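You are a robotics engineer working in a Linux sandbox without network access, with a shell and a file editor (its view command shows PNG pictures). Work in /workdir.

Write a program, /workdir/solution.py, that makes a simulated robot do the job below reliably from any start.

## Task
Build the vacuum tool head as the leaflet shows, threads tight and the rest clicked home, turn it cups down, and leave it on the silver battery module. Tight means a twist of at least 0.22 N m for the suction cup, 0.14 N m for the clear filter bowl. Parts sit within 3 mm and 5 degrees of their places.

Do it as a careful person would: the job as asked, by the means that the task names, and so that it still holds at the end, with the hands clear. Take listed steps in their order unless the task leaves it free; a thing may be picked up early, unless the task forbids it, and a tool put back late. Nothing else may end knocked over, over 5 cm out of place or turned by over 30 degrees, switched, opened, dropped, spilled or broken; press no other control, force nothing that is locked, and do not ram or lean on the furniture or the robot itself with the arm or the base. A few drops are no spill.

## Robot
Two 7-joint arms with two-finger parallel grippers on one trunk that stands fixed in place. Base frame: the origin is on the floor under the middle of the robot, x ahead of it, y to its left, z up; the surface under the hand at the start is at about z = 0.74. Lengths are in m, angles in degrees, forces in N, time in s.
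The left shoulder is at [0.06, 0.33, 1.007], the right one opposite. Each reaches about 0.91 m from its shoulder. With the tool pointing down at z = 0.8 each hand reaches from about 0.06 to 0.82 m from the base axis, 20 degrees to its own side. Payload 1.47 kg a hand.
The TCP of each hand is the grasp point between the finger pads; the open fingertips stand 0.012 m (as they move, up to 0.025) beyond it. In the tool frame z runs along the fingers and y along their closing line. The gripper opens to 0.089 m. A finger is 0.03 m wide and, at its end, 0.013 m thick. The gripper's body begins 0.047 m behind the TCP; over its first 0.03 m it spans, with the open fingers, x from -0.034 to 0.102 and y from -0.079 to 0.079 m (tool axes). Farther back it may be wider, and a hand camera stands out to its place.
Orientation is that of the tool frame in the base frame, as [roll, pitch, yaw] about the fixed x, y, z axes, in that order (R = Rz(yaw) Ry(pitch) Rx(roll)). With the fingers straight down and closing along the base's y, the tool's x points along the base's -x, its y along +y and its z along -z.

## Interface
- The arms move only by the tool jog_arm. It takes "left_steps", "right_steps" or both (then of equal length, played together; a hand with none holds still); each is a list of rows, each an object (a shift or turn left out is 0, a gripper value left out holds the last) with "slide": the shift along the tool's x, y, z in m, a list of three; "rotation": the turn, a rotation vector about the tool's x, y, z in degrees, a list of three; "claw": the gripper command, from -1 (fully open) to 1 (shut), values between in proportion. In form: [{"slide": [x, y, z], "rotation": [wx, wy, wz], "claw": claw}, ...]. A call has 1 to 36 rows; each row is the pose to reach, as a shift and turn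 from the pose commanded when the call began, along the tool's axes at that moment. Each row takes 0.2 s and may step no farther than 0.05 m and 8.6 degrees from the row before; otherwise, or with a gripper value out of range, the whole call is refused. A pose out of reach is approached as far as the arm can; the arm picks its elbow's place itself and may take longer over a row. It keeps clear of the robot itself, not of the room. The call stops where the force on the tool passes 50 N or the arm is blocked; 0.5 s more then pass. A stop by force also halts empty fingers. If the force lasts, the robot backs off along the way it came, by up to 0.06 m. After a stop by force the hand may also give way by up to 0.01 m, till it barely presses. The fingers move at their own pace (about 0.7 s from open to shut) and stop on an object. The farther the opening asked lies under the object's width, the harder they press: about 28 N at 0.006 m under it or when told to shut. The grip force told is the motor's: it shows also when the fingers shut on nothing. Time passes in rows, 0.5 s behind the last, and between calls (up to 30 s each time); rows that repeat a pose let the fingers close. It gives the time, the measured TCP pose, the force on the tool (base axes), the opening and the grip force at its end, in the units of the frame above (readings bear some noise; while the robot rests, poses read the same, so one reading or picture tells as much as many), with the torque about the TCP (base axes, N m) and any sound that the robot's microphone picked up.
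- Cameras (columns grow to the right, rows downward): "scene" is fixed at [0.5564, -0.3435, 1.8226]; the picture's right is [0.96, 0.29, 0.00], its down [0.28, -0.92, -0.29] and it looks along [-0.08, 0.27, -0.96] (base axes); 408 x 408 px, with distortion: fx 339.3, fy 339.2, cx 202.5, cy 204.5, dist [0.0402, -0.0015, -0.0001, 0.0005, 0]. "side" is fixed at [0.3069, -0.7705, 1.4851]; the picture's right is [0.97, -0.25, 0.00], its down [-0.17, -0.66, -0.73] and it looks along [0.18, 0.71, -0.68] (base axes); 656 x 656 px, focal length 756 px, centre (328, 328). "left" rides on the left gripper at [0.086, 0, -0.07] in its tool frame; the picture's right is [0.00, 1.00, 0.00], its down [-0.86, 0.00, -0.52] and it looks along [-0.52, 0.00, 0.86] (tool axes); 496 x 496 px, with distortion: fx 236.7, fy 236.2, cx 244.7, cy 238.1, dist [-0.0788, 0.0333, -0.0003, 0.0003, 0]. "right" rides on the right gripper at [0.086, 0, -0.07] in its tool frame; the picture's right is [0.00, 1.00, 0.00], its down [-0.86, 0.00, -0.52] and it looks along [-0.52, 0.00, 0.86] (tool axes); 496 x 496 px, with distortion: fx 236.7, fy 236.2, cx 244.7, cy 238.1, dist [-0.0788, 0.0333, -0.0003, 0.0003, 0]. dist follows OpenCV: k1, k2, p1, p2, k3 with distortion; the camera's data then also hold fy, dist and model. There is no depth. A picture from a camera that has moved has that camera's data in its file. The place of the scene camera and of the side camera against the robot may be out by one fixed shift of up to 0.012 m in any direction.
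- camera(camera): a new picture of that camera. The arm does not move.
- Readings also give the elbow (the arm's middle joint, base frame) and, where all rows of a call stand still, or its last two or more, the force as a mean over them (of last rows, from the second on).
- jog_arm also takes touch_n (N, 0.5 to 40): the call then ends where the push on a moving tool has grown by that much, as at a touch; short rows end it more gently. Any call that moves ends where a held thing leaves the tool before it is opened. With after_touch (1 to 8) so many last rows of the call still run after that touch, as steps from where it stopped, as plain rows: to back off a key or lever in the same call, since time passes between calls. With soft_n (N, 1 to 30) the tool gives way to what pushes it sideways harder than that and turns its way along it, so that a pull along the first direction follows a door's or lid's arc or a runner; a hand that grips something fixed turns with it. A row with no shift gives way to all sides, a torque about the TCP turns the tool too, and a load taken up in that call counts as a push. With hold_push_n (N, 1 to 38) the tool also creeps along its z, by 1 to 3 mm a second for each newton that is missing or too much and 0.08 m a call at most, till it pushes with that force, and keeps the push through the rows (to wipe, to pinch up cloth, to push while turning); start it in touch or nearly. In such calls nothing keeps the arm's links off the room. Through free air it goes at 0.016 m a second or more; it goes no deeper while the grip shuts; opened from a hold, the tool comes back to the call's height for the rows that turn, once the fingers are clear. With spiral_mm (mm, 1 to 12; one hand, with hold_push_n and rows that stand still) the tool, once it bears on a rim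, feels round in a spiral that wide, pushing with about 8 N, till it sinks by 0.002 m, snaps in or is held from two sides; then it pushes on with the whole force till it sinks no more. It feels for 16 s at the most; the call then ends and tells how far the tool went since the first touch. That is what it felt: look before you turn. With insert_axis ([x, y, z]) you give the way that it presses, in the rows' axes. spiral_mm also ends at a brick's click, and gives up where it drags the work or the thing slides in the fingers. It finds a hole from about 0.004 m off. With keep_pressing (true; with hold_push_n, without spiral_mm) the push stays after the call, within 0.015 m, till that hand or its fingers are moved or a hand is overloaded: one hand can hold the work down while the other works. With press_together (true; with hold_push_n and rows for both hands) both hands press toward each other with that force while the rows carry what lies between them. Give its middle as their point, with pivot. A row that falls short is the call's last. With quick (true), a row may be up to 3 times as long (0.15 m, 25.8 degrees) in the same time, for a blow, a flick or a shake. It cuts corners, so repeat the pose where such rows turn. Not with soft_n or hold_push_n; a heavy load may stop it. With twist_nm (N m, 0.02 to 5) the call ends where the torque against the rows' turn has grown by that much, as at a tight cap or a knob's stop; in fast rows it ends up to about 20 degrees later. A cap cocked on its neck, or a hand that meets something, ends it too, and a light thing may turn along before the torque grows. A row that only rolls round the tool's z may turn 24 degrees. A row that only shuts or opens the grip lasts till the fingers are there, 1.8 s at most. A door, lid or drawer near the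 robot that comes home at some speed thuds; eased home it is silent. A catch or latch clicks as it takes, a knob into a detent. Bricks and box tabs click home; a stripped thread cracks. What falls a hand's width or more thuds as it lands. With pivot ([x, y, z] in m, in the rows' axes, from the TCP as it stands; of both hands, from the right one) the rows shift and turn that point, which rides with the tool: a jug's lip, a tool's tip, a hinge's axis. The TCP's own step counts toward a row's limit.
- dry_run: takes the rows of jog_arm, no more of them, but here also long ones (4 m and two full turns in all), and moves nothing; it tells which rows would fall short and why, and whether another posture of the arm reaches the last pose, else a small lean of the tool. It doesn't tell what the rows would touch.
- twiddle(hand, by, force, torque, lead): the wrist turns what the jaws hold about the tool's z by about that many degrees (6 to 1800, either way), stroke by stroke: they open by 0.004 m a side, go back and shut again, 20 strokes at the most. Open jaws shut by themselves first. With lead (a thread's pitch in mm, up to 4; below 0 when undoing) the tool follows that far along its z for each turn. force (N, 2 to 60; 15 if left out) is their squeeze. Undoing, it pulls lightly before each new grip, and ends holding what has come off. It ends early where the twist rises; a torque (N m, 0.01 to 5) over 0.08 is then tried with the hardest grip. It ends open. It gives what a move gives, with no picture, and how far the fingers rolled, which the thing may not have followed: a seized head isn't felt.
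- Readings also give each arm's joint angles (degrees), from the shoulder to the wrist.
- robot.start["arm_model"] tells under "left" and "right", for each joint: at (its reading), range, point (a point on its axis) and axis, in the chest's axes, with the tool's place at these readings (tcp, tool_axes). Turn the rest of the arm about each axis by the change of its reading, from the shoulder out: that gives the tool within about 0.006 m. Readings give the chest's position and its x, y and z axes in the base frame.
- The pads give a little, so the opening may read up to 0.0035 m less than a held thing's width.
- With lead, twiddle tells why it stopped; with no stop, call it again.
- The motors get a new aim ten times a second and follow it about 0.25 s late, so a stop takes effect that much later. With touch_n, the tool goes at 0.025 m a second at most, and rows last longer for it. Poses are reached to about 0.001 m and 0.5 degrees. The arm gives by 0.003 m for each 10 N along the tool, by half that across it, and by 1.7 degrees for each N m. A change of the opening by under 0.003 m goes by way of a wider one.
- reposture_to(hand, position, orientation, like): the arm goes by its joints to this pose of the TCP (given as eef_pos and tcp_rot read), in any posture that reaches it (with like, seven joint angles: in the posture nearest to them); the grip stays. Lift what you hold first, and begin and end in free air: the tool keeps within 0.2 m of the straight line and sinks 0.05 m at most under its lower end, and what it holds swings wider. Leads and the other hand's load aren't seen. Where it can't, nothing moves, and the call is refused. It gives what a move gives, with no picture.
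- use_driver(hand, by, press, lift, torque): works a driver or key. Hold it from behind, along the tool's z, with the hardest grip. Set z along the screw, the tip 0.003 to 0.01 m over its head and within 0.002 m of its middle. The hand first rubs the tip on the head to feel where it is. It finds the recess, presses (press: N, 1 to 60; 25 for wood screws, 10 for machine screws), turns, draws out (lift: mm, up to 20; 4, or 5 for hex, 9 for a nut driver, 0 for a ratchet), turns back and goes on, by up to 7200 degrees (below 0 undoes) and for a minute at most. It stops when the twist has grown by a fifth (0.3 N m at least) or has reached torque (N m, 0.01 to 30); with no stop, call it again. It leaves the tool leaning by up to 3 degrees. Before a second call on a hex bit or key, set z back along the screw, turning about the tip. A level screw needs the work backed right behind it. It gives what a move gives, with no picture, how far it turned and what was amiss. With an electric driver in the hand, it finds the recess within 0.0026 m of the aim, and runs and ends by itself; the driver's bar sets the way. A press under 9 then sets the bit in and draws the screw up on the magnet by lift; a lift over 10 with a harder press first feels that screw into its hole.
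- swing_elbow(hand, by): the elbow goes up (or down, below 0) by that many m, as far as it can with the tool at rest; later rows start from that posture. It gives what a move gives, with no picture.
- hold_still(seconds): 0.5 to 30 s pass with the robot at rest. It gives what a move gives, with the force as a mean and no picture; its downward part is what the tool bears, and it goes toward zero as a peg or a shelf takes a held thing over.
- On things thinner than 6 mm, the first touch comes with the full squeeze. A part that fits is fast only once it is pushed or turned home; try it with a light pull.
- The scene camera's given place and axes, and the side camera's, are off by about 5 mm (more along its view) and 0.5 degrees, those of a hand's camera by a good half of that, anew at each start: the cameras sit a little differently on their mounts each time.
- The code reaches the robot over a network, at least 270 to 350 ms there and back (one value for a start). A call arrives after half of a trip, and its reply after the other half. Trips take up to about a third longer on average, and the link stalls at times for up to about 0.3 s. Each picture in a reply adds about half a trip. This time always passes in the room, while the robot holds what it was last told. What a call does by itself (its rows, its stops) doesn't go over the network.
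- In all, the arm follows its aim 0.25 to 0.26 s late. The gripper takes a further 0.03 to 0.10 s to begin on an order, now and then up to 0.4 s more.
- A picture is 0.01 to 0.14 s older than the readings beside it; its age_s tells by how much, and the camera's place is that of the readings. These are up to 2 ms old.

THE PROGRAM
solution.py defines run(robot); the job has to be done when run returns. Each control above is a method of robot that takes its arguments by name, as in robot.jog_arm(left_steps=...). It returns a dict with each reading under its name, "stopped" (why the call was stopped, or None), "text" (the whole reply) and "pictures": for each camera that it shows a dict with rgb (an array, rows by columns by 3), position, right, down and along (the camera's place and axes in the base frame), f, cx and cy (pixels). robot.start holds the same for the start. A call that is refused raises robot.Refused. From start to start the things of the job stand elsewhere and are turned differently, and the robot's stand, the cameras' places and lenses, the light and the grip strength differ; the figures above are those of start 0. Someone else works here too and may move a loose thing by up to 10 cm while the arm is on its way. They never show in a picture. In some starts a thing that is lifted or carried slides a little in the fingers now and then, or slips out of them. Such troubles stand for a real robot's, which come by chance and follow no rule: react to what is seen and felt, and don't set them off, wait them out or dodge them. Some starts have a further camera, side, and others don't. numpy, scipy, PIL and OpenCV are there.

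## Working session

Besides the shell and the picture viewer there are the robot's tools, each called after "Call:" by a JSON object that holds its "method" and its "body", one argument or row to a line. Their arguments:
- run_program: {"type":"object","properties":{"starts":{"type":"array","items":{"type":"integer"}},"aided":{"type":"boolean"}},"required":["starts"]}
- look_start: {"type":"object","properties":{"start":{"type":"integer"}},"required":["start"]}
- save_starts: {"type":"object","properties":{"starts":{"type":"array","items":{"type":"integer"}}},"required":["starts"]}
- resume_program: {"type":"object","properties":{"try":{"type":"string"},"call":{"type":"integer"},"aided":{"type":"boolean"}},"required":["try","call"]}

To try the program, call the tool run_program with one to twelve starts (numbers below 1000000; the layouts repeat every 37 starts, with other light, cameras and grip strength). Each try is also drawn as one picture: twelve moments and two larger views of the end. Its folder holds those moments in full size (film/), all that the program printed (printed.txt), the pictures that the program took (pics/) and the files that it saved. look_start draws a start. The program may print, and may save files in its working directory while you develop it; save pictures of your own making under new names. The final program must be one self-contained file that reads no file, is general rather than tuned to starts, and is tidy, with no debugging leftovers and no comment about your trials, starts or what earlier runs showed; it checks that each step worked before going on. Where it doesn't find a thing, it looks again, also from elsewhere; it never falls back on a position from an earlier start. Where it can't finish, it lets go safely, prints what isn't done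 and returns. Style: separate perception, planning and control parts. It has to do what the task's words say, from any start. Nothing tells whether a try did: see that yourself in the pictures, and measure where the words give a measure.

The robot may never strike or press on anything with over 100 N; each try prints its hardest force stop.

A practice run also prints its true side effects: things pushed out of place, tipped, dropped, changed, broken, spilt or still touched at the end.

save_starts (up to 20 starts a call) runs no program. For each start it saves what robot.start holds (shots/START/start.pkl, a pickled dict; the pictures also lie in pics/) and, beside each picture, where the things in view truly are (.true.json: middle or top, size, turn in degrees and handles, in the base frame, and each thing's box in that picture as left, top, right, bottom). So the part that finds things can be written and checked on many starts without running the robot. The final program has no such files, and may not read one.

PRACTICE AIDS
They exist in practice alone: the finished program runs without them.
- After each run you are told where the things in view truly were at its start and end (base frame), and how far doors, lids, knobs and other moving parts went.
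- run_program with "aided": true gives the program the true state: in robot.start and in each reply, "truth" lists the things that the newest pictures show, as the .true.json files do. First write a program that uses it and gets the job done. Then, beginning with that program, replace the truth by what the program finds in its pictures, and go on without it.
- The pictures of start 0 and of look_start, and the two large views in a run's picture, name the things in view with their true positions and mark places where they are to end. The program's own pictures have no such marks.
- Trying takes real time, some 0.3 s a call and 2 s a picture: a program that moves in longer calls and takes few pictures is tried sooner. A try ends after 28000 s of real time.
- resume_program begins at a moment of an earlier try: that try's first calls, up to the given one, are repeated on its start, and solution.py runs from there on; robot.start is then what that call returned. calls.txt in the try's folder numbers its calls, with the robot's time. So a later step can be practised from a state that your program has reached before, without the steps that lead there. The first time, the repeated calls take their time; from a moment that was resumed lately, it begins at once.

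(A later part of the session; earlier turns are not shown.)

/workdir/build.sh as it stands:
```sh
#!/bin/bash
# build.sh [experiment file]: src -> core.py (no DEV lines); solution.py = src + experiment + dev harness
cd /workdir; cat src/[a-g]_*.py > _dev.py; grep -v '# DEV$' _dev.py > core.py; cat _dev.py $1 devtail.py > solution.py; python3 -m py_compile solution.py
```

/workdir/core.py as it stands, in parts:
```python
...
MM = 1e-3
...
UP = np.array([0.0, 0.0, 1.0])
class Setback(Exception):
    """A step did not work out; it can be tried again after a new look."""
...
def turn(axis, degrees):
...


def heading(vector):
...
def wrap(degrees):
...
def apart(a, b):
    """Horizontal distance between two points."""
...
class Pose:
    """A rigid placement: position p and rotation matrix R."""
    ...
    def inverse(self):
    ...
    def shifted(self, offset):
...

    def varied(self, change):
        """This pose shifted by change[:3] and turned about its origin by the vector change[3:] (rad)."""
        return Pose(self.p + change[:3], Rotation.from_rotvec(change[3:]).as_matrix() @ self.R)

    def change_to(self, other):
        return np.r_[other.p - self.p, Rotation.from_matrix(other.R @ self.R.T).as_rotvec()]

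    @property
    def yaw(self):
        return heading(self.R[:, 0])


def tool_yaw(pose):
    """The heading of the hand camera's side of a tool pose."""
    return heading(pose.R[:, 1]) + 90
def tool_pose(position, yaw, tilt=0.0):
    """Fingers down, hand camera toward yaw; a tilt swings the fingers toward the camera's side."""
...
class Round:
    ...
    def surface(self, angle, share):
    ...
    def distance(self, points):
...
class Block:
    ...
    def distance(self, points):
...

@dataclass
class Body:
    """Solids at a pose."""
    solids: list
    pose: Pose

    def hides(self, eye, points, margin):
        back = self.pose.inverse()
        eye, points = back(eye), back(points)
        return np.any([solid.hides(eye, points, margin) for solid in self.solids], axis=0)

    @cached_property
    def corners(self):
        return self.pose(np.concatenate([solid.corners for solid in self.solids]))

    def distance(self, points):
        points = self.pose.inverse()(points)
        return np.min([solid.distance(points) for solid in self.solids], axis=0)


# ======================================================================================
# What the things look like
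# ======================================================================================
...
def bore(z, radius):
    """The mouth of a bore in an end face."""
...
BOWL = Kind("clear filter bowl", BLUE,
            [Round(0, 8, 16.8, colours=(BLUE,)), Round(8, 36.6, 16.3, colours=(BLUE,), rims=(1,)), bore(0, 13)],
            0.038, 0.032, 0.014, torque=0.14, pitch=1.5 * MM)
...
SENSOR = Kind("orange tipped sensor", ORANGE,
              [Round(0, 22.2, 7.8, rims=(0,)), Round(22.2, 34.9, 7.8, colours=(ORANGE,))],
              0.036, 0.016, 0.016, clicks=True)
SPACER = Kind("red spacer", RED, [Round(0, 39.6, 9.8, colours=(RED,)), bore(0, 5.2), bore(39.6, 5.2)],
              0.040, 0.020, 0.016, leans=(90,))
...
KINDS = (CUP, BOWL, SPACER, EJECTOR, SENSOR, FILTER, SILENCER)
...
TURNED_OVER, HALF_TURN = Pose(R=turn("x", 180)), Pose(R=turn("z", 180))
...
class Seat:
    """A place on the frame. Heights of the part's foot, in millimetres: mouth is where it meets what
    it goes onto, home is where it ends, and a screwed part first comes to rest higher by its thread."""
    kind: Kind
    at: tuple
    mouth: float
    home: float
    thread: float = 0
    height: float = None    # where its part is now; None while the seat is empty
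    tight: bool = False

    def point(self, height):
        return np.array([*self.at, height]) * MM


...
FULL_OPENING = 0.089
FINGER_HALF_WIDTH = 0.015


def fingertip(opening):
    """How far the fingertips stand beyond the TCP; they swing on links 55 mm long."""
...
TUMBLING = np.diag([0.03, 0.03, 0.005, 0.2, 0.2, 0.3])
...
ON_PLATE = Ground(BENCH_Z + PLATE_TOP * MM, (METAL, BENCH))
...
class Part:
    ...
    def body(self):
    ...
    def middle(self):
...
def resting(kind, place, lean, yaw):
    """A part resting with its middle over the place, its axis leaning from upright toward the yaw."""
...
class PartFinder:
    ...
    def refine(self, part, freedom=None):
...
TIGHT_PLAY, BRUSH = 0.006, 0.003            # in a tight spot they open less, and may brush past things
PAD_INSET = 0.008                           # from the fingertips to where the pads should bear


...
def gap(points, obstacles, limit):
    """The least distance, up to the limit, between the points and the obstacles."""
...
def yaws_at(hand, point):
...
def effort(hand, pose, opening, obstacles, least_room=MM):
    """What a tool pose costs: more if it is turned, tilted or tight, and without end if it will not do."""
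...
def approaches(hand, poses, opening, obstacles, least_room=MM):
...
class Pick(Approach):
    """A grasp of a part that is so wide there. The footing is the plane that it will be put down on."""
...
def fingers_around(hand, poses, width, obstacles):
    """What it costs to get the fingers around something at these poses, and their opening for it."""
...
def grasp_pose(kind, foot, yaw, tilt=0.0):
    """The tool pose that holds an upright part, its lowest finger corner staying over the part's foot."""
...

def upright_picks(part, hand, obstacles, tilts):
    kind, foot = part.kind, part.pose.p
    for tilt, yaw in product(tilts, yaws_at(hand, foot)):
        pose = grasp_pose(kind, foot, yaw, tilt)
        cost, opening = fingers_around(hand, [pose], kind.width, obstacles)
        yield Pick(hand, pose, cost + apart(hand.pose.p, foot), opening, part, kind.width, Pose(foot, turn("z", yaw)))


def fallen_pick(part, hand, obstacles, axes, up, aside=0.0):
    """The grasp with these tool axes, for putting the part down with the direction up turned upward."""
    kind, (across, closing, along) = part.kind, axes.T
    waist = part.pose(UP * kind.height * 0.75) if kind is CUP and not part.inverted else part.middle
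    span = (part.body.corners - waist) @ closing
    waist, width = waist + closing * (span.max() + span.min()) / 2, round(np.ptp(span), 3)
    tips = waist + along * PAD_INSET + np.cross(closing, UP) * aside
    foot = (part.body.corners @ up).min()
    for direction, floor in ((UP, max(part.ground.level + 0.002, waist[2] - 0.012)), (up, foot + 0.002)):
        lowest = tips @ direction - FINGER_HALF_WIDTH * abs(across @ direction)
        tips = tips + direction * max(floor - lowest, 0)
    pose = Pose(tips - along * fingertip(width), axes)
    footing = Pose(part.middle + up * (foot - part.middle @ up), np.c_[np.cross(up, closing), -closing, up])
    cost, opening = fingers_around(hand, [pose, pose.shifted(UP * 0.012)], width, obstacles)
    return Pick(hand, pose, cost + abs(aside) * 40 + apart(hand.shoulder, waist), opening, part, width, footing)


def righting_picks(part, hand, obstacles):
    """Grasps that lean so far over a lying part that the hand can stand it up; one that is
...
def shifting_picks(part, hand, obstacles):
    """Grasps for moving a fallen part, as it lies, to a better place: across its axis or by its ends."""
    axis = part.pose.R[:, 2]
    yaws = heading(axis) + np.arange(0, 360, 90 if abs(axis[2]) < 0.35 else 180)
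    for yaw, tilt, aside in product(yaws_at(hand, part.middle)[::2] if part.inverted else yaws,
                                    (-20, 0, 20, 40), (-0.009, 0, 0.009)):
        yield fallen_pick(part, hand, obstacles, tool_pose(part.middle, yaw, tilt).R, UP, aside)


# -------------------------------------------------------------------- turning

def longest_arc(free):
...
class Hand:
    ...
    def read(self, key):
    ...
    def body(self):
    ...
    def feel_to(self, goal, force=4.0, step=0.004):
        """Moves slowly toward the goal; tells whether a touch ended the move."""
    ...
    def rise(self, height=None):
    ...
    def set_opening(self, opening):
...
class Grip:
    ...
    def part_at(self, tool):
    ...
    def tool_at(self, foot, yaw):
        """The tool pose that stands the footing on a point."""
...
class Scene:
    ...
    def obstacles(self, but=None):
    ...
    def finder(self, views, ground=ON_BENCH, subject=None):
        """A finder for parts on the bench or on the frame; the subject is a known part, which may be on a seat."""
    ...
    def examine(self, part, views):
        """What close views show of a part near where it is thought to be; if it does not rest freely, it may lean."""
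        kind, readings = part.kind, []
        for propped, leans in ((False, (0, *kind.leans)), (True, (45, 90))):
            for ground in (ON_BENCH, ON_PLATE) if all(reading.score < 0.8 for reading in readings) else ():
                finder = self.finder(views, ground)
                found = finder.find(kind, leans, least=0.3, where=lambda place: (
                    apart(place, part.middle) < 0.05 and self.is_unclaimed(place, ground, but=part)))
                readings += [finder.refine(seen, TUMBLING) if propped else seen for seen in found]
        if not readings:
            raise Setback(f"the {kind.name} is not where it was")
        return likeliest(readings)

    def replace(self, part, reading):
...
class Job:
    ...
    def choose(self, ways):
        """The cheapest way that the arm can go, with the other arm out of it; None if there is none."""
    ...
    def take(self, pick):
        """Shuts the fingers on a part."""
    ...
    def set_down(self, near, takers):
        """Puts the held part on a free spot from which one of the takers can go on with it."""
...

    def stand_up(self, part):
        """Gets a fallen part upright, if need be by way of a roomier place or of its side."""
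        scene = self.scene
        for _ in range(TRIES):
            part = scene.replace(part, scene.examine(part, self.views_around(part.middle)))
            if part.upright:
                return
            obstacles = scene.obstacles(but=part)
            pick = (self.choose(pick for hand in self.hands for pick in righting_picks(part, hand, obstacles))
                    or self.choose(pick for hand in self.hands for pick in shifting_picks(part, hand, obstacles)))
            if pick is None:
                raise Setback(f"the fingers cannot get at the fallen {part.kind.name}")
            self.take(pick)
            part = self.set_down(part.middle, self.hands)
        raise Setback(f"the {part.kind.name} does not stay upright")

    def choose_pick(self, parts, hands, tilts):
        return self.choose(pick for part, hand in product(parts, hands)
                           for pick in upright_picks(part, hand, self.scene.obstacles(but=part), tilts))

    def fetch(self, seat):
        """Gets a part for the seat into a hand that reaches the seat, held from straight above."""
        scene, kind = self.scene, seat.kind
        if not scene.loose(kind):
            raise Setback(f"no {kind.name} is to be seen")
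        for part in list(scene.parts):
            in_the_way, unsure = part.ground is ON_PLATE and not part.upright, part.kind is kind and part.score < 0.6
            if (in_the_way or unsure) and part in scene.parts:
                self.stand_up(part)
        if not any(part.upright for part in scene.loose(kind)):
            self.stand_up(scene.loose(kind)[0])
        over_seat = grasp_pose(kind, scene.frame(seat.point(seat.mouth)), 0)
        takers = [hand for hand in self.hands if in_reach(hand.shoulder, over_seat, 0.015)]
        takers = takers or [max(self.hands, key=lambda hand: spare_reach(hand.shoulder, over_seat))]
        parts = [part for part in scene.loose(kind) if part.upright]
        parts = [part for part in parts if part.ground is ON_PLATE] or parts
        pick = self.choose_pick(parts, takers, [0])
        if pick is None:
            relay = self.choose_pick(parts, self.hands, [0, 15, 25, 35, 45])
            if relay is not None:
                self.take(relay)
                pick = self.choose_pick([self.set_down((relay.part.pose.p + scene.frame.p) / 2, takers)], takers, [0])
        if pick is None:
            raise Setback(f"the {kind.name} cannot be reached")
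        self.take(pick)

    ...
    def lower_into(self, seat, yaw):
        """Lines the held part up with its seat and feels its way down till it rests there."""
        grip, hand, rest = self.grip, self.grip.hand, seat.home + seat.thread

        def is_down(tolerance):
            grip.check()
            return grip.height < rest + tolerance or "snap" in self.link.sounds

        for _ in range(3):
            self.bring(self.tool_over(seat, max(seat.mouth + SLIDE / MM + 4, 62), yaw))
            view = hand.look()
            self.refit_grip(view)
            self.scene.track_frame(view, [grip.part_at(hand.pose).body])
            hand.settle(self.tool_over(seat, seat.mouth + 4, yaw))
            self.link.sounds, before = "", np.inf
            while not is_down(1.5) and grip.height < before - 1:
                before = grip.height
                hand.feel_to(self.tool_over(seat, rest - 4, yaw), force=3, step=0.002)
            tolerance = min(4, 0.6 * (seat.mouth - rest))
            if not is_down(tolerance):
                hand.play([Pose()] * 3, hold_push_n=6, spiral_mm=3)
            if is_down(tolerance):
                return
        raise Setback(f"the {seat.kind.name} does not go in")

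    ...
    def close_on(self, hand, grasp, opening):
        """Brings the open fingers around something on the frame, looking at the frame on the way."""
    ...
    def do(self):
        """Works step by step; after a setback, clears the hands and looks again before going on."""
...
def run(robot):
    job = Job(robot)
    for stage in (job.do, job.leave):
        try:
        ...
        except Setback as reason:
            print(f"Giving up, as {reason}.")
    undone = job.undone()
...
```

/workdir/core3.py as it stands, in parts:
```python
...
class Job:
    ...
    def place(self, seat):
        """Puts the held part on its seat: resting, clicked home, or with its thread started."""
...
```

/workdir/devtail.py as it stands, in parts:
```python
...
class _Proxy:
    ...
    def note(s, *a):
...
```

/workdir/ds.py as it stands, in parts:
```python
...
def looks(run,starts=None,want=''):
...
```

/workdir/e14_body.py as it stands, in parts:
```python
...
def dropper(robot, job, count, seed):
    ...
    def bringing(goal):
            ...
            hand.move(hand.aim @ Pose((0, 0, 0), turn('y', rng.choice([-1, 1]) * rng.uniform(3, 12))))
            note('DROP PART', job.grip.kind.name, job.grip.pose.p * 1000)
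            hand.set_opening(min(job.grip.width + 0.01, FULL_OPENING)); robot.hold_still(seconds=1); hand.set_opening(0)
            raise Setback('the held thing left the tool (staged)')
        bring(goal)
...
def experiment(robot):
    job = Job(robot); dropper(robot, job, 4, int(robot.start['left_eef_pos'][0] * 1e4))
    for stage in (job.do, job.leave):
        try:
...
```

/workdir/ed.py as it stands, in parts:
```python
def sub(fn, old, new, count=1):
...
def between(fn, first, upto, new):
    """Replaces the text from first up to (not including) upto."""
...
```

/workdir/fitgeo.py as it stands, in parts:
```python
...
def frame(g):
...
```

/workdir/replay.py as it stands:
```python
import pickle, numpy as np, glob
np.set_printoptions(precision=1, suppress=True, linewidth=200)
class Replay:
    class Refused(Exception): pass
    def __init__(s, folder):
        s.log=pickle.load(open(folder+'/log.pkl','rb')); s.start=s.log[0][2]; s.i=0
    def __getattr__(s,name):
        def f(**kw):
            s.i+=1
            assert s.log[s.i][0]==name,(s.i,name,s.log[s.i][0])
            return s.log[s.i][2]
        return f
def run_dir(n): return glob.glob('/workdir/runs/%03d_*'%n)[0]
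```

```bash
cd /workdir && export OMP_NUM_THREADS=1 && cat ed.py && cat > _e.py <<'E'
from ed import *
sub(B,"bore(0, 13)]","bore(0, 14)]")
sub(B,"""    tight: bool = False

""","""    tight: bool = False
    misfit: bool = False    # whether a part has failed to go in

""")
sub(C,'''    @property
    def lowest(self):''','''    @property
    def reversed(self):
        """The part in the same place, end for end."""
        return Part(self.kind, self.pose @ Pose(UP * self.kind.height) @ TURNED_OVER)

    @property
    def lowest(self):''')
sub(F,"""                readings += [finder.refine(seen, TUMBLING) if propped else seen for seen in found]
""","""                readings += [finder.refine(seen, TUMBLING) if propped else seen for seen in found]
                readings += [finder.refine(seen.reversed) for seen in found if 180 in leans]
""")
between(D,"def upright_picks(","def fallen_pick(",'''def upright_picks(part, hand, obstacles, tilt=0, aside=0.0):
    """Grasps of a standing part, with the hand tilted or the part that far from the middle of the pads."""
    kind, foot = part.kind, part.pose.p
    for yaw in yaws_at(hand, foot):
        pose = grasp_pose(kind, foot + turn("z", yaw)[:, 0] * aside, yaw, tilt)
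        cost, opening = fingers_around(hand, [pose], kind.width, obstacles)
        cost += apart(hand.pose.p, foot) + 100 * abs(aside)
        yield Pick(hand, pose, cost, opening, part, kind.width, Pose(foot, turn("z", yaw)))


def fitting_picks(part, hand, obstacles):
    """Grasps from straight above with room for the fingers, by which a part can be fitted."""
    return (pick for pick in upright_picks(part, hand, obstacles) if pick.cost < BRUSHING_COST)


def relay_picks(part, hand, obstacles):
    """Grasps for moving a standing part to a better place."""
    for tilt, aside in [*product((0, 15, 25, 35, 45), [0]), *product((0, 25), (-ASIDE, ASIDE))]:
        yield from upright_picks(part, hand, obstacles, tilt, aside)


''')
sub(D,"(-20, 0, 20, 40), (-0.009, 0, 0.009)):","(-20, 0, 20, 40), (-ASIDE, 0, ASIDE)):")
sub(D,"""PAD_INSET = 0.008                           # from the fingertips to where the pads should bear
""","""BRUSHING_COST = 5                           # what a grasp costs at least if they do
PAD_INSET = 0.008                           # from the fingertips to where the pads should bear
ASIDE = 0.009                               # how far from the middle of the pads a part can still be held
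""")
sub(D,'''# -------------------------------------------------------------------- turning
''','''@dataclass
class Nudge(Approach):
    """The open hand with one finger behind a part, and the shift that pushes the part on."""
    opening: float
    shove: np.ndarray


def nudges(part, hand, obstacles):
    """Ways to push a lying part out of a tight spot, about along its axis, with the edge of one finger."""
    for skew, yaw, forward in product(range(-40, 41, 10), heading(part.pose.R[:, 2]) + np.array([0, 180]), (-1, 1)):
        along, across, _ = forward * turn("z", yaw + skew).T
        behind = part.middle + along * (((part.body.corners - part.middle) @ along).min() - FINGER_HALF_WIDTH - 0.003)
        for opening, side, offset in product((0.05, FULL_OPENING), (-1, 1), (-0.008, -0.004, 0, 0.004, 0.008)):
            tips = behind + across * (offset + side * (opening + FINGER_THICKNESS) / 2) - UP * 0.004
            pose, cost = tool_pose(tips + UP * fingertip(opening), yaw + skew), abs(skew) / 30 + 50 * abs(offset)
            for travel in (0, 0.015, 0.03, 0.045):
                cost += cost < np.inf and effort(hand, pose.shifted(along * travel), opening, obstacles) / 4
            yield Nudge(hand, pose, cost, opening, along * travel)


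# -------------------------------------------------------------------- turning
''')
sub(B,"FINGER_HALF_WIDTH = 0.015\n","FINGER_HALF_WIDTH, FINGER_THICKNESS = 0.015, 0.013\n")
sub(G,'''            if pick is None:
                raise Setback(f"the fingers cannot get at the fallen {part.kind.name}")
''','''            if pick is None:
                self.nudge(part)
                raise Setback(f"the fingers could not get around the fallen {part.kind.name}")
''')
sub(G,'''    def stand_up(self, part):''','''    def nudge(self, part):
        """Pushes a lying part out of a tight spot, if there is room for one finger."""
        way = self.choose(way for hand in self.hands for way in nudges(part, hand, self.scene.obstacles(but=part)))
        if way:
            note('NUDGE', way.hand.name, self.scene.frame.inverse()(part.middle) * 1000, heading(part.pose.R[:, 2]) - self.scene.frame.yaw, heading(way.shove) - self.scene.frame.yaw, way.opening, '%.2f' % way.cost)  # DEV
            self.close_on(way.hand, way.pose, way.opening)
            way.hand.feel_to(way.hand.aim.shifted(way.shove), force=3)
            way.hand.rise()

    def stand_up(self, part):''')
between(G,"    def choose_pick(","    def fetch(",'''    def choose_pick(self, picks, parts, hands):
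        return self.choose(pick for part, hand in product(parts, hands)
                           for pick in picks(part, hand, self.scene.obstacles(but=part)))

''')
sub(G,'''            obstacles = scene.obstacles(but=part)
            pick = (self.choose(pick for hand in self.hands for pick in righting_picks(part, hand, obstacles))
                    or self.choose(pick for hand in self.hands for pick in shifting_picks(part, hand, obstacles)))
''','''            pick = (self.choose_pick(righting_picks, [part], self.hands)
                    or self.choose_pick(shifting_picks, [part], self.hands))
''')
sub(G,"way = self.choose(way for hand in self.hands for way in nudges(part, hand, self.scene.obstacles(but=part)))","way = self.choose_pick(nudges, [part], self.hands)")
sub(G,'''            in_the_way, unsure = part.ground is ON_PLATE and not part.upright, part.kind is kind and part.score < 0.6
''','''            in_the_way = part.ground is ON_PLATE and not part.upright
            unsure = part.kind is kind and (part.score < 0.6 or seat.misfit)
''')
between(G,"        pick = self.choose_pick(parts, takers, [0])","        if pick is None:\n            raise Setback(f\"the {kind.name} cannot be reached",'''        pick = self.choose_pick(fitting_picks, parts, takers)
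        if pick is None:
            relay = self.choose_pick(relay_picks, parts, self.hands)
            if relay is not None:
                self.take(relay)
                part = self.set_down((relay.part.pose.p + scene.frame.p) / 2, takers)
                pick = self.choose_pick(fitting_picks, [part], takers)
''')
sub(G,'''        raise Setback(f"the {seat.kind.name} does not go in")''','''        seat.misfit = True
        raise Setback(f"the {seat.kind.name} does not go in")''')
E
python _e.py && ./build.sh && cp core8.py solution.py && python lint.py core.py | grep -v 'unused local\|unknown attr'; grep -h 'TAKE' runs/02[5-9]*/trace.txt runs/030*/trace.txt | awk '{c=int($NF); n[c]++} END{for(k in n) print k,n[k]}'
cat > t_nudge.py <<'E'
import core,time,pickle
from core import *
from replay import Replay
np.set_printoptions(precision=2, suppress=True, linewidth=200)
j=Job(Replay('runs/030_start151')); sc=j.scene; sc.module=Pose((0.5,-0.4,0.74))
for s in sc.seats[:9]: s.height=s.home
rng=np.random.default_rng(0); n=0
while n<14:
    sc.frame=Pose((rng.uniform(.45,.6),rng.uniform(-.05,.12),0.74),turn('z',rng.uniform(0,360)))
    kind=SPACER if n<11 else SENSOR
    if kind is SENSOR:
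        for s in sc.seats[5:]: s.height=None
    p=resting(kind,sc.frame(np.array([rng.uniform(-5,25),rng.uniform(-25,25),27])*MM),90,rng.uniform(0,360))
    pts=p.pose(np.concatenate([kind.solids[0].surface(np.arange(24)*np.pi/12,np.full(24,s)) for s in np.linspace(0,kind.height/kind.solids[0].z1,9)]))
    if min(b.distance(pts).min() for b in sc.obstacles())<0: continue
    n+=1; O=sc.obstacles(); t=time.time()
    best=lambda f,p:min((w for h in j.hands for w in f(p,h,O)),key=lambda w:w.cost)
    s=best(shifting_picks,p).cost; w=best(nudges,p); t=time.time()-t
    q=Part(kind,p.pose.shifted(w.shove*0.93)); q=resting(kind,np.r_[q.middle[:2],0.767],90,heading(w.shove))
    print(sc.frame.inverse()(p.middle)[:2]*1000,'axis %.0f pick %.1f nudge %.2f dir %.0f'%(wrap(heading(p.pose.R[:,2])-sc.frame.yaw),s,w.cost,wrap(heading(w.shove)-sc.frame.yaw)),w.opening,'then',sc.frame.inverse()(q.middle)[:2]*1000,'%.1f'%best(shifting_picks,q).cost,'%.0fs'%t)
E
python t_nudge.py
```

```text
def sub(fn, old, new, count=1):
    p = '/workdir/src/' + fn; s = open(p).read()
    assert s.count(old) >= 1, ('missing', fn, old[:80])
    assert count != 1 or s.count(old) == 1, ('ambiguous', fn, old[:80])
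    open(p, 'w').write(s.replace(old, new))
def between(fn, first, upto, new):
    """Replaces the text from first up to (not including) upto."""
    p = '/workdir/src/' + fn; s = open(p).read()
    assert s.count(first) == 1, ('first', s.count(first), first)
    a = s.index(first); b = s.index(upto, a + 1) if upto else len(s)
    open(p, 'w').write(s[:a] + new + s[b:])
A, B, C, D, E, F, G = 'a_geometry.py b_models.py c_perception.py d_planning.py e_control.py f_scene.py g_job.py'.split()
unused globals ['run']
long lines []
0 752
1 29
2 24
6 7
[-4.5  15.66] axis -46 pick 6.4 nudge 0.69 dir -46 0.05 then [ 24.48 -14.52] 6.8 12s
[11.17 -2.86] axis -121 pick inf nudge 1.09 dir 59 0.089 then [32.5  33.14] 2.0 10s
[ 12.35 -15.29] axis -13 pick inf nudge 0.86 dir 167 0.089 then [-28.47  -6.07] 4.1 14s
[14.02 -0.17] axis 106 pick inf nudge 1.19 dir 116 0.089 then [-4.38 37.41] 7.1 11s
[ 4.67 14.83] axis 153 pick inf nudge 0.88 dir -27 0.089 then [42.09 -3.9 ] 1.8 9s
[ 16.05 -10.3 ] axis -35 pick inf nudge 0.77 dir 145 0.089 then [-18.4   13.47] 3.8 12s
[0.1  3.86] axis -87 pick 7.9 nudge 1.59 dir -67 0.089 then [ 16.46 -34.66] 3.1 11s
[4.81 3.52] axis 98 pick inf nudge 1.67 dir -62 0.089 then [ 24.76 -33.26] 1.9 10s
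[16.18 -2.43] axis 91 pick 8.4 nudge 1.79 dir 111 0.089 then [ 1.41 36.72] 2.8 11s
[10.48  0.85] axis 112 pick inf nudge 0.99 dir 122 0.089 then [-11.82  36.26] 6.5 10s
[  3.05 -14.23] axis 38 pick inf nudge 0.72 dir 38 0.089 then [36.16 11.37] 4.9 12s
[ 13.05 -17.67] axis -3 pick inf nudge 1.63 dir 157 0.089 then [-25.46  -1.3 ] 2.8 9s
[-2.08 18.63] axis 128 pick 3.9 nudge 0.91 dir -52 0.05 then [ 23.89 -14.19] 3.9 8s
[ 20.24 -10.66] axis -41 pick 7.6 nudge 0.90 dir 139 0.089 then [-11.15  17.02] 3.9 9s
```

```bash
cd /workdir && export OMP_NUM_THREADS=1 && cat > _e.py <<'E'
from ed import *
between(D,"def nudges(","# -------------------------------------------------------------------- turning",'''def nudges(part, hand, obstacles):
    """Ways to push a lying part out of a tight spot, about along its axis, with the edge of one finger."""
    travels = np.linspace(0, 0.048, 4)
    for skew, yaw, forward in product(range(-40, 41, 10), heading(part.pose.R[:, 2]) + np.array([0, 180]), (-1, 1)):
        along, across, _ = forward * turn("z", yaw + skew).T
        length = np.ptp(part.body.corners @ along)
        squeeze = part.kind.radius - gap(part.middle + np.outer(travels + 0.01, along), obstacles, part.kind.radius)
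        behind = part.middle - along * (length / 2 + FINGER_HALF_WIDTH + 0.003) - UP * 0.004
        for opening, side, offset in product((0.05, FULL_OPENING), (-1, 1), (-0.008, -0.004, 0, 0.004, 0.008)):
            tips = behind + across * (offset + side * (opening + FINGER_THICKNESS) / 2)
            pose = tool_pose(tips + UP * fingertip(opening), yaw + skew)
            cost = abs(skew) / 40 + 50 * abs(offset) + 100 * squeeze
            for travel in travels:
                cost += cost < np.inf and effort(hand, pose.shifted(along * travel), opening, obstacles) / len(travels)
            yield Nudge(hand, pose, cost, opening, along * travels[-1])


''')
between(G,"            pick = (self.choose_pick(righting_picks","            self.take(pick)\n            part = self.set_down(part.middle",'''            brushed = self.failed and self.failed[-1].cost > BRUSHING_COST
            pick = (self.choose_pick(righting_picks, [part], self.hands)
                    or self.choose_pick(shifting_picks, [part], self.hands))
            if pick is None or (brushed and pick.cost > BRUSHING_COST):
                self.nudge(part)
                raise Setback(f"the fingers could not get around the fallen {part.kind.name}")
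''')
E
python _e.py && cat > e15_body.py <<'E'


def experiment(robot):
    job = Job(robot); scene = job.scene; rng = np.random.default_rng(int(robot.start['left_eef_pos'][0] * 1e4))
    fetch, bring, now = job.fetch, job.bring, [None]
    plan = [int(rng.choice([0, 2, 3, 4])), 5, 6, 7, 8]
    def fetching(seat):
        now[0] = None; fetch(seat); now[0] = seat
    def bringing(goal):
        key = scene.seats.index(now[0]) if now[0] else None
        if key in plan:
            plan.remove(key); grip = job.grip; hand = grip.hand; kind = grip.kind
            if key < 5: at = np.array([rng.uniform(-60, 60), rng.choice([-1, 1]) * (49.5 + kind.radius * 1000), 40]) * MM; tilt = 0
            else: at = np.array([rng.uniform(6, 11), rng.uniform(-5, 5), 50]) * MM; tilt = 1
            poses = [grip.tool_at(scene.frame(at), yaw) for yaw in yaws_at(hand, scene.frame(at))]
            if tilt:
                at[2] = 0.062; poses = []
                for yaw in yaws_at(hand, scene.frame(at)):
                    if abs(abs(wrap(yaw - scene.frame.yaw)) - 90) < 35:
                        t = tool_pose((0, 0, 0), yaw, rng.uniform(35, 55)); poses.append(t.shifted(scene.frame(at + UP * 0.028) - grip.part_at(t).middle))
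            way = job.choose(approaches(hand, poses, grip.width + 0.006, scene.obstacles(), 0))
            if way:
                bring(way.pose); note('DROP PART', kind.name, at * 1000)
                hand.set_opening(grip.width + 0.006); robot.hold_still(seconds=1); hand.rise(); hand.set_opening(0)
                raise Setback('the held thing left the tool (staged)')
            note('NO STAGE')
        bring(goal)
    job.fetch, job.bring = fetching, bringing
    advance = job.advance
    def advancing():
        if job.link.readings['clock'] > 2000 or scene.seats[8].height: raise StopIteration
        advance()
    job.advance = advancing
    try: job.do()
    except Setback as reason: print(f"Giving up, as {reason}.")
    except StopIteration: print('end', job.link.readings['clock'], bool(scene.seats[8].height))
E
./build.sh e15_body.py && python lint.py core.py | grep -v 'unused local\|unknown attr'; python t_nudge.py | head -8; cat > t_exam.py <<'E'
from ds import *
import sys
from multiprocessing import Pool
def one(st):
    K=list(looks(30,[st])); out=[]
    sc=Scene(); sc.module=Pose((0.5,-0.9,0.74))
    for i,k in enumerate(K[:-2]):
        if all('stand_up>views_around' in x['who'] for x in K[i:i+3]) and K[i+2]['notes'] and 'examined' in K[i+2]['notes'][0]:
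            n=K[i+2]['notes'][0]; kind=[x for x in KINDS if x.name in n][0]
            if 180 not in kind.leans: continue
            c=np.array([float(x) for x in re.search(r'\[([^\]]*)\]',n)[1].split()])*MM
            T=[t for x in K[i:i+3] for t in x['truth']]; fr=[t for t in T if 'frame' in t['name']]
            sc.frame=Pose((*fr[0]['centre'][:2],0.74),turn('z',fr[0]['yaw'])) if fr else Pose((0,1,0.74))
            t=min((t for t in T if t['name']==kind.name),key=lambda t:apart(np.array(t['centre']),c))
            p=sc.examine(Part(kind,Pose(c-UP*kind.height/2)),[x['view'] for x in K[i:i+3]])
            lean=np.degrees(np.arccos(p.pose.R[2,2])); out.append('%d %s true %s lean %.0f %.2f %s'%(st,kind.name,t.get('tilt',0),lean,p.score,'BAD' if abs(lean-t.get('tilt',0))>8 else ''))
    return out
if __name__=='__main__':
    with Pool(2) as P: O=sum(P.map(one,[170,162,163,164,166,168,172,176]),[])
    print(len(O)); print('\n'.join(o for o in O if 'BAD' in o or 'bowl' in o or 'silencer' in o))
E
timeout 560 python t_exam.py
```

```text
unused globals ['run']
long lines []
[-4.5  15.66] axis -46 pick 6.4 nudge 0.78 dir -46 0.05 then [ 26.42 -16.53] 6.3 10s
[11.17 -2.86] axis -121 pick inf nudge 1.10 dir -131 0.089 then [-17.91 -36.74] 6.6 8s
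[ 12.35 -15.29] axis -13 pick inf nudge 2.33 dir 127 0.089 then [-14.68  20.23] 1.5 10s
[14.02 -0.17] axis 106 pick inf nudge 1.55 dir -54 0.089 then [ 40.32 -36.25] 6.8 10s
[ 4.67 14.83] axis 153 pick inf nudge 2.01 dir -47 0.05 then [ 35.34 -17.6 ] 3.9 9s
[ 16.05 -10.3 ] axis -35 pick inf nudge 1.24 dir 125 0.089 then [-9.81 26.09] 6.6 12s
[0.1  3.86] axis -87 pick 7.9 nudge 2.04 dir -47 0.05 then [ 30.55 -28.78] 1.5 9s
[4.81 3.52] axis 98 pick inf nudge 1.53 dir 128 0.089 then [-22.97  38.46] 4.0 10smultiprocessing.pool.RemoteTraceback: 
"""
Traceback (most recent call last):
  File "/workdir/t_exam.py", line 15, in one
    p=sc.examine(Part(kind,Pose(c-UP*kind.height/2)),[x['view'] for x in K[i:i+3]])
  File "/workdir/core.py", line 1840, in examine
    raise Setback(f"the {kind.name} is not where it was")
core.Setback: the suction cup is not where it was
"""

The above exception was the direct cause of the following exception:

Traceback (most recent call last):
  File "/workdir/t_exam.py", line 19, in <module>
    with Pool(2) as P: O=sum(P.map(one,[170,162,163,164,166,168,172,176]),[])
                             ~~~~~^^^^^^^^^^^^^^^^^^^^^^^^^^^^^^^^^^^^^^^
core.Setback: the suction cup is not where it was
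```

```bash
cd /workdir && export OMP_NUM_THREADS=1 && python - <<'E'
s=open('t_exam.py').read()
s=s.replace("            p=sc.examine(Part(kind,Pose(c-UP*kind.height/2)),[x['view'] for x in K[i:i+3]])\n","            try: p=sc.examine(Part(kind,Pose(c-UP*kind.height/2)),[x['view'] for x in K[i:i+3]])\n            except Setback: out.append('BAD none %d %d %s %s %s'%(st,k['n'],n,t,fr[:1])); continue\n")
open('t_exam.py','w').write(s)
E
timeout 560 python t_exam.py | cut -c1-420
```

```text
43
170 clear filter bowl true 180 lean 180 0.90 
170 clear filter bowl true 180 lean 180 0.89 
170 clear filter bowl true 180 lean 180 0.88 
162 clear filter bowl true 90 lean 90 0.81 
162 clear filter bowl true 0 lean 0 0.83 
BAD none 166 591 # examined suction cup [472.12  29.78 756.9 ] [0.23 0.97 0.12] [(0.51, -76), (0.56, -12)] {'name': 'suction cup', 'centre': [0.471, 0.03, 0.757], 'size': [0.04, 0.04, 0.036], 'yaw': 157.0, 'tilt': 83, 'foot_top_z': [0.727, 0.787]} [{'name': 'tool head frame', 'centre': [0.452, -0.098, 0.778], 'size': [0.2, 0.098, 0.076], 'yaw': 85.0, 'tilt': 0, 'foot_top_z': [0.74, 0.816]}]
```

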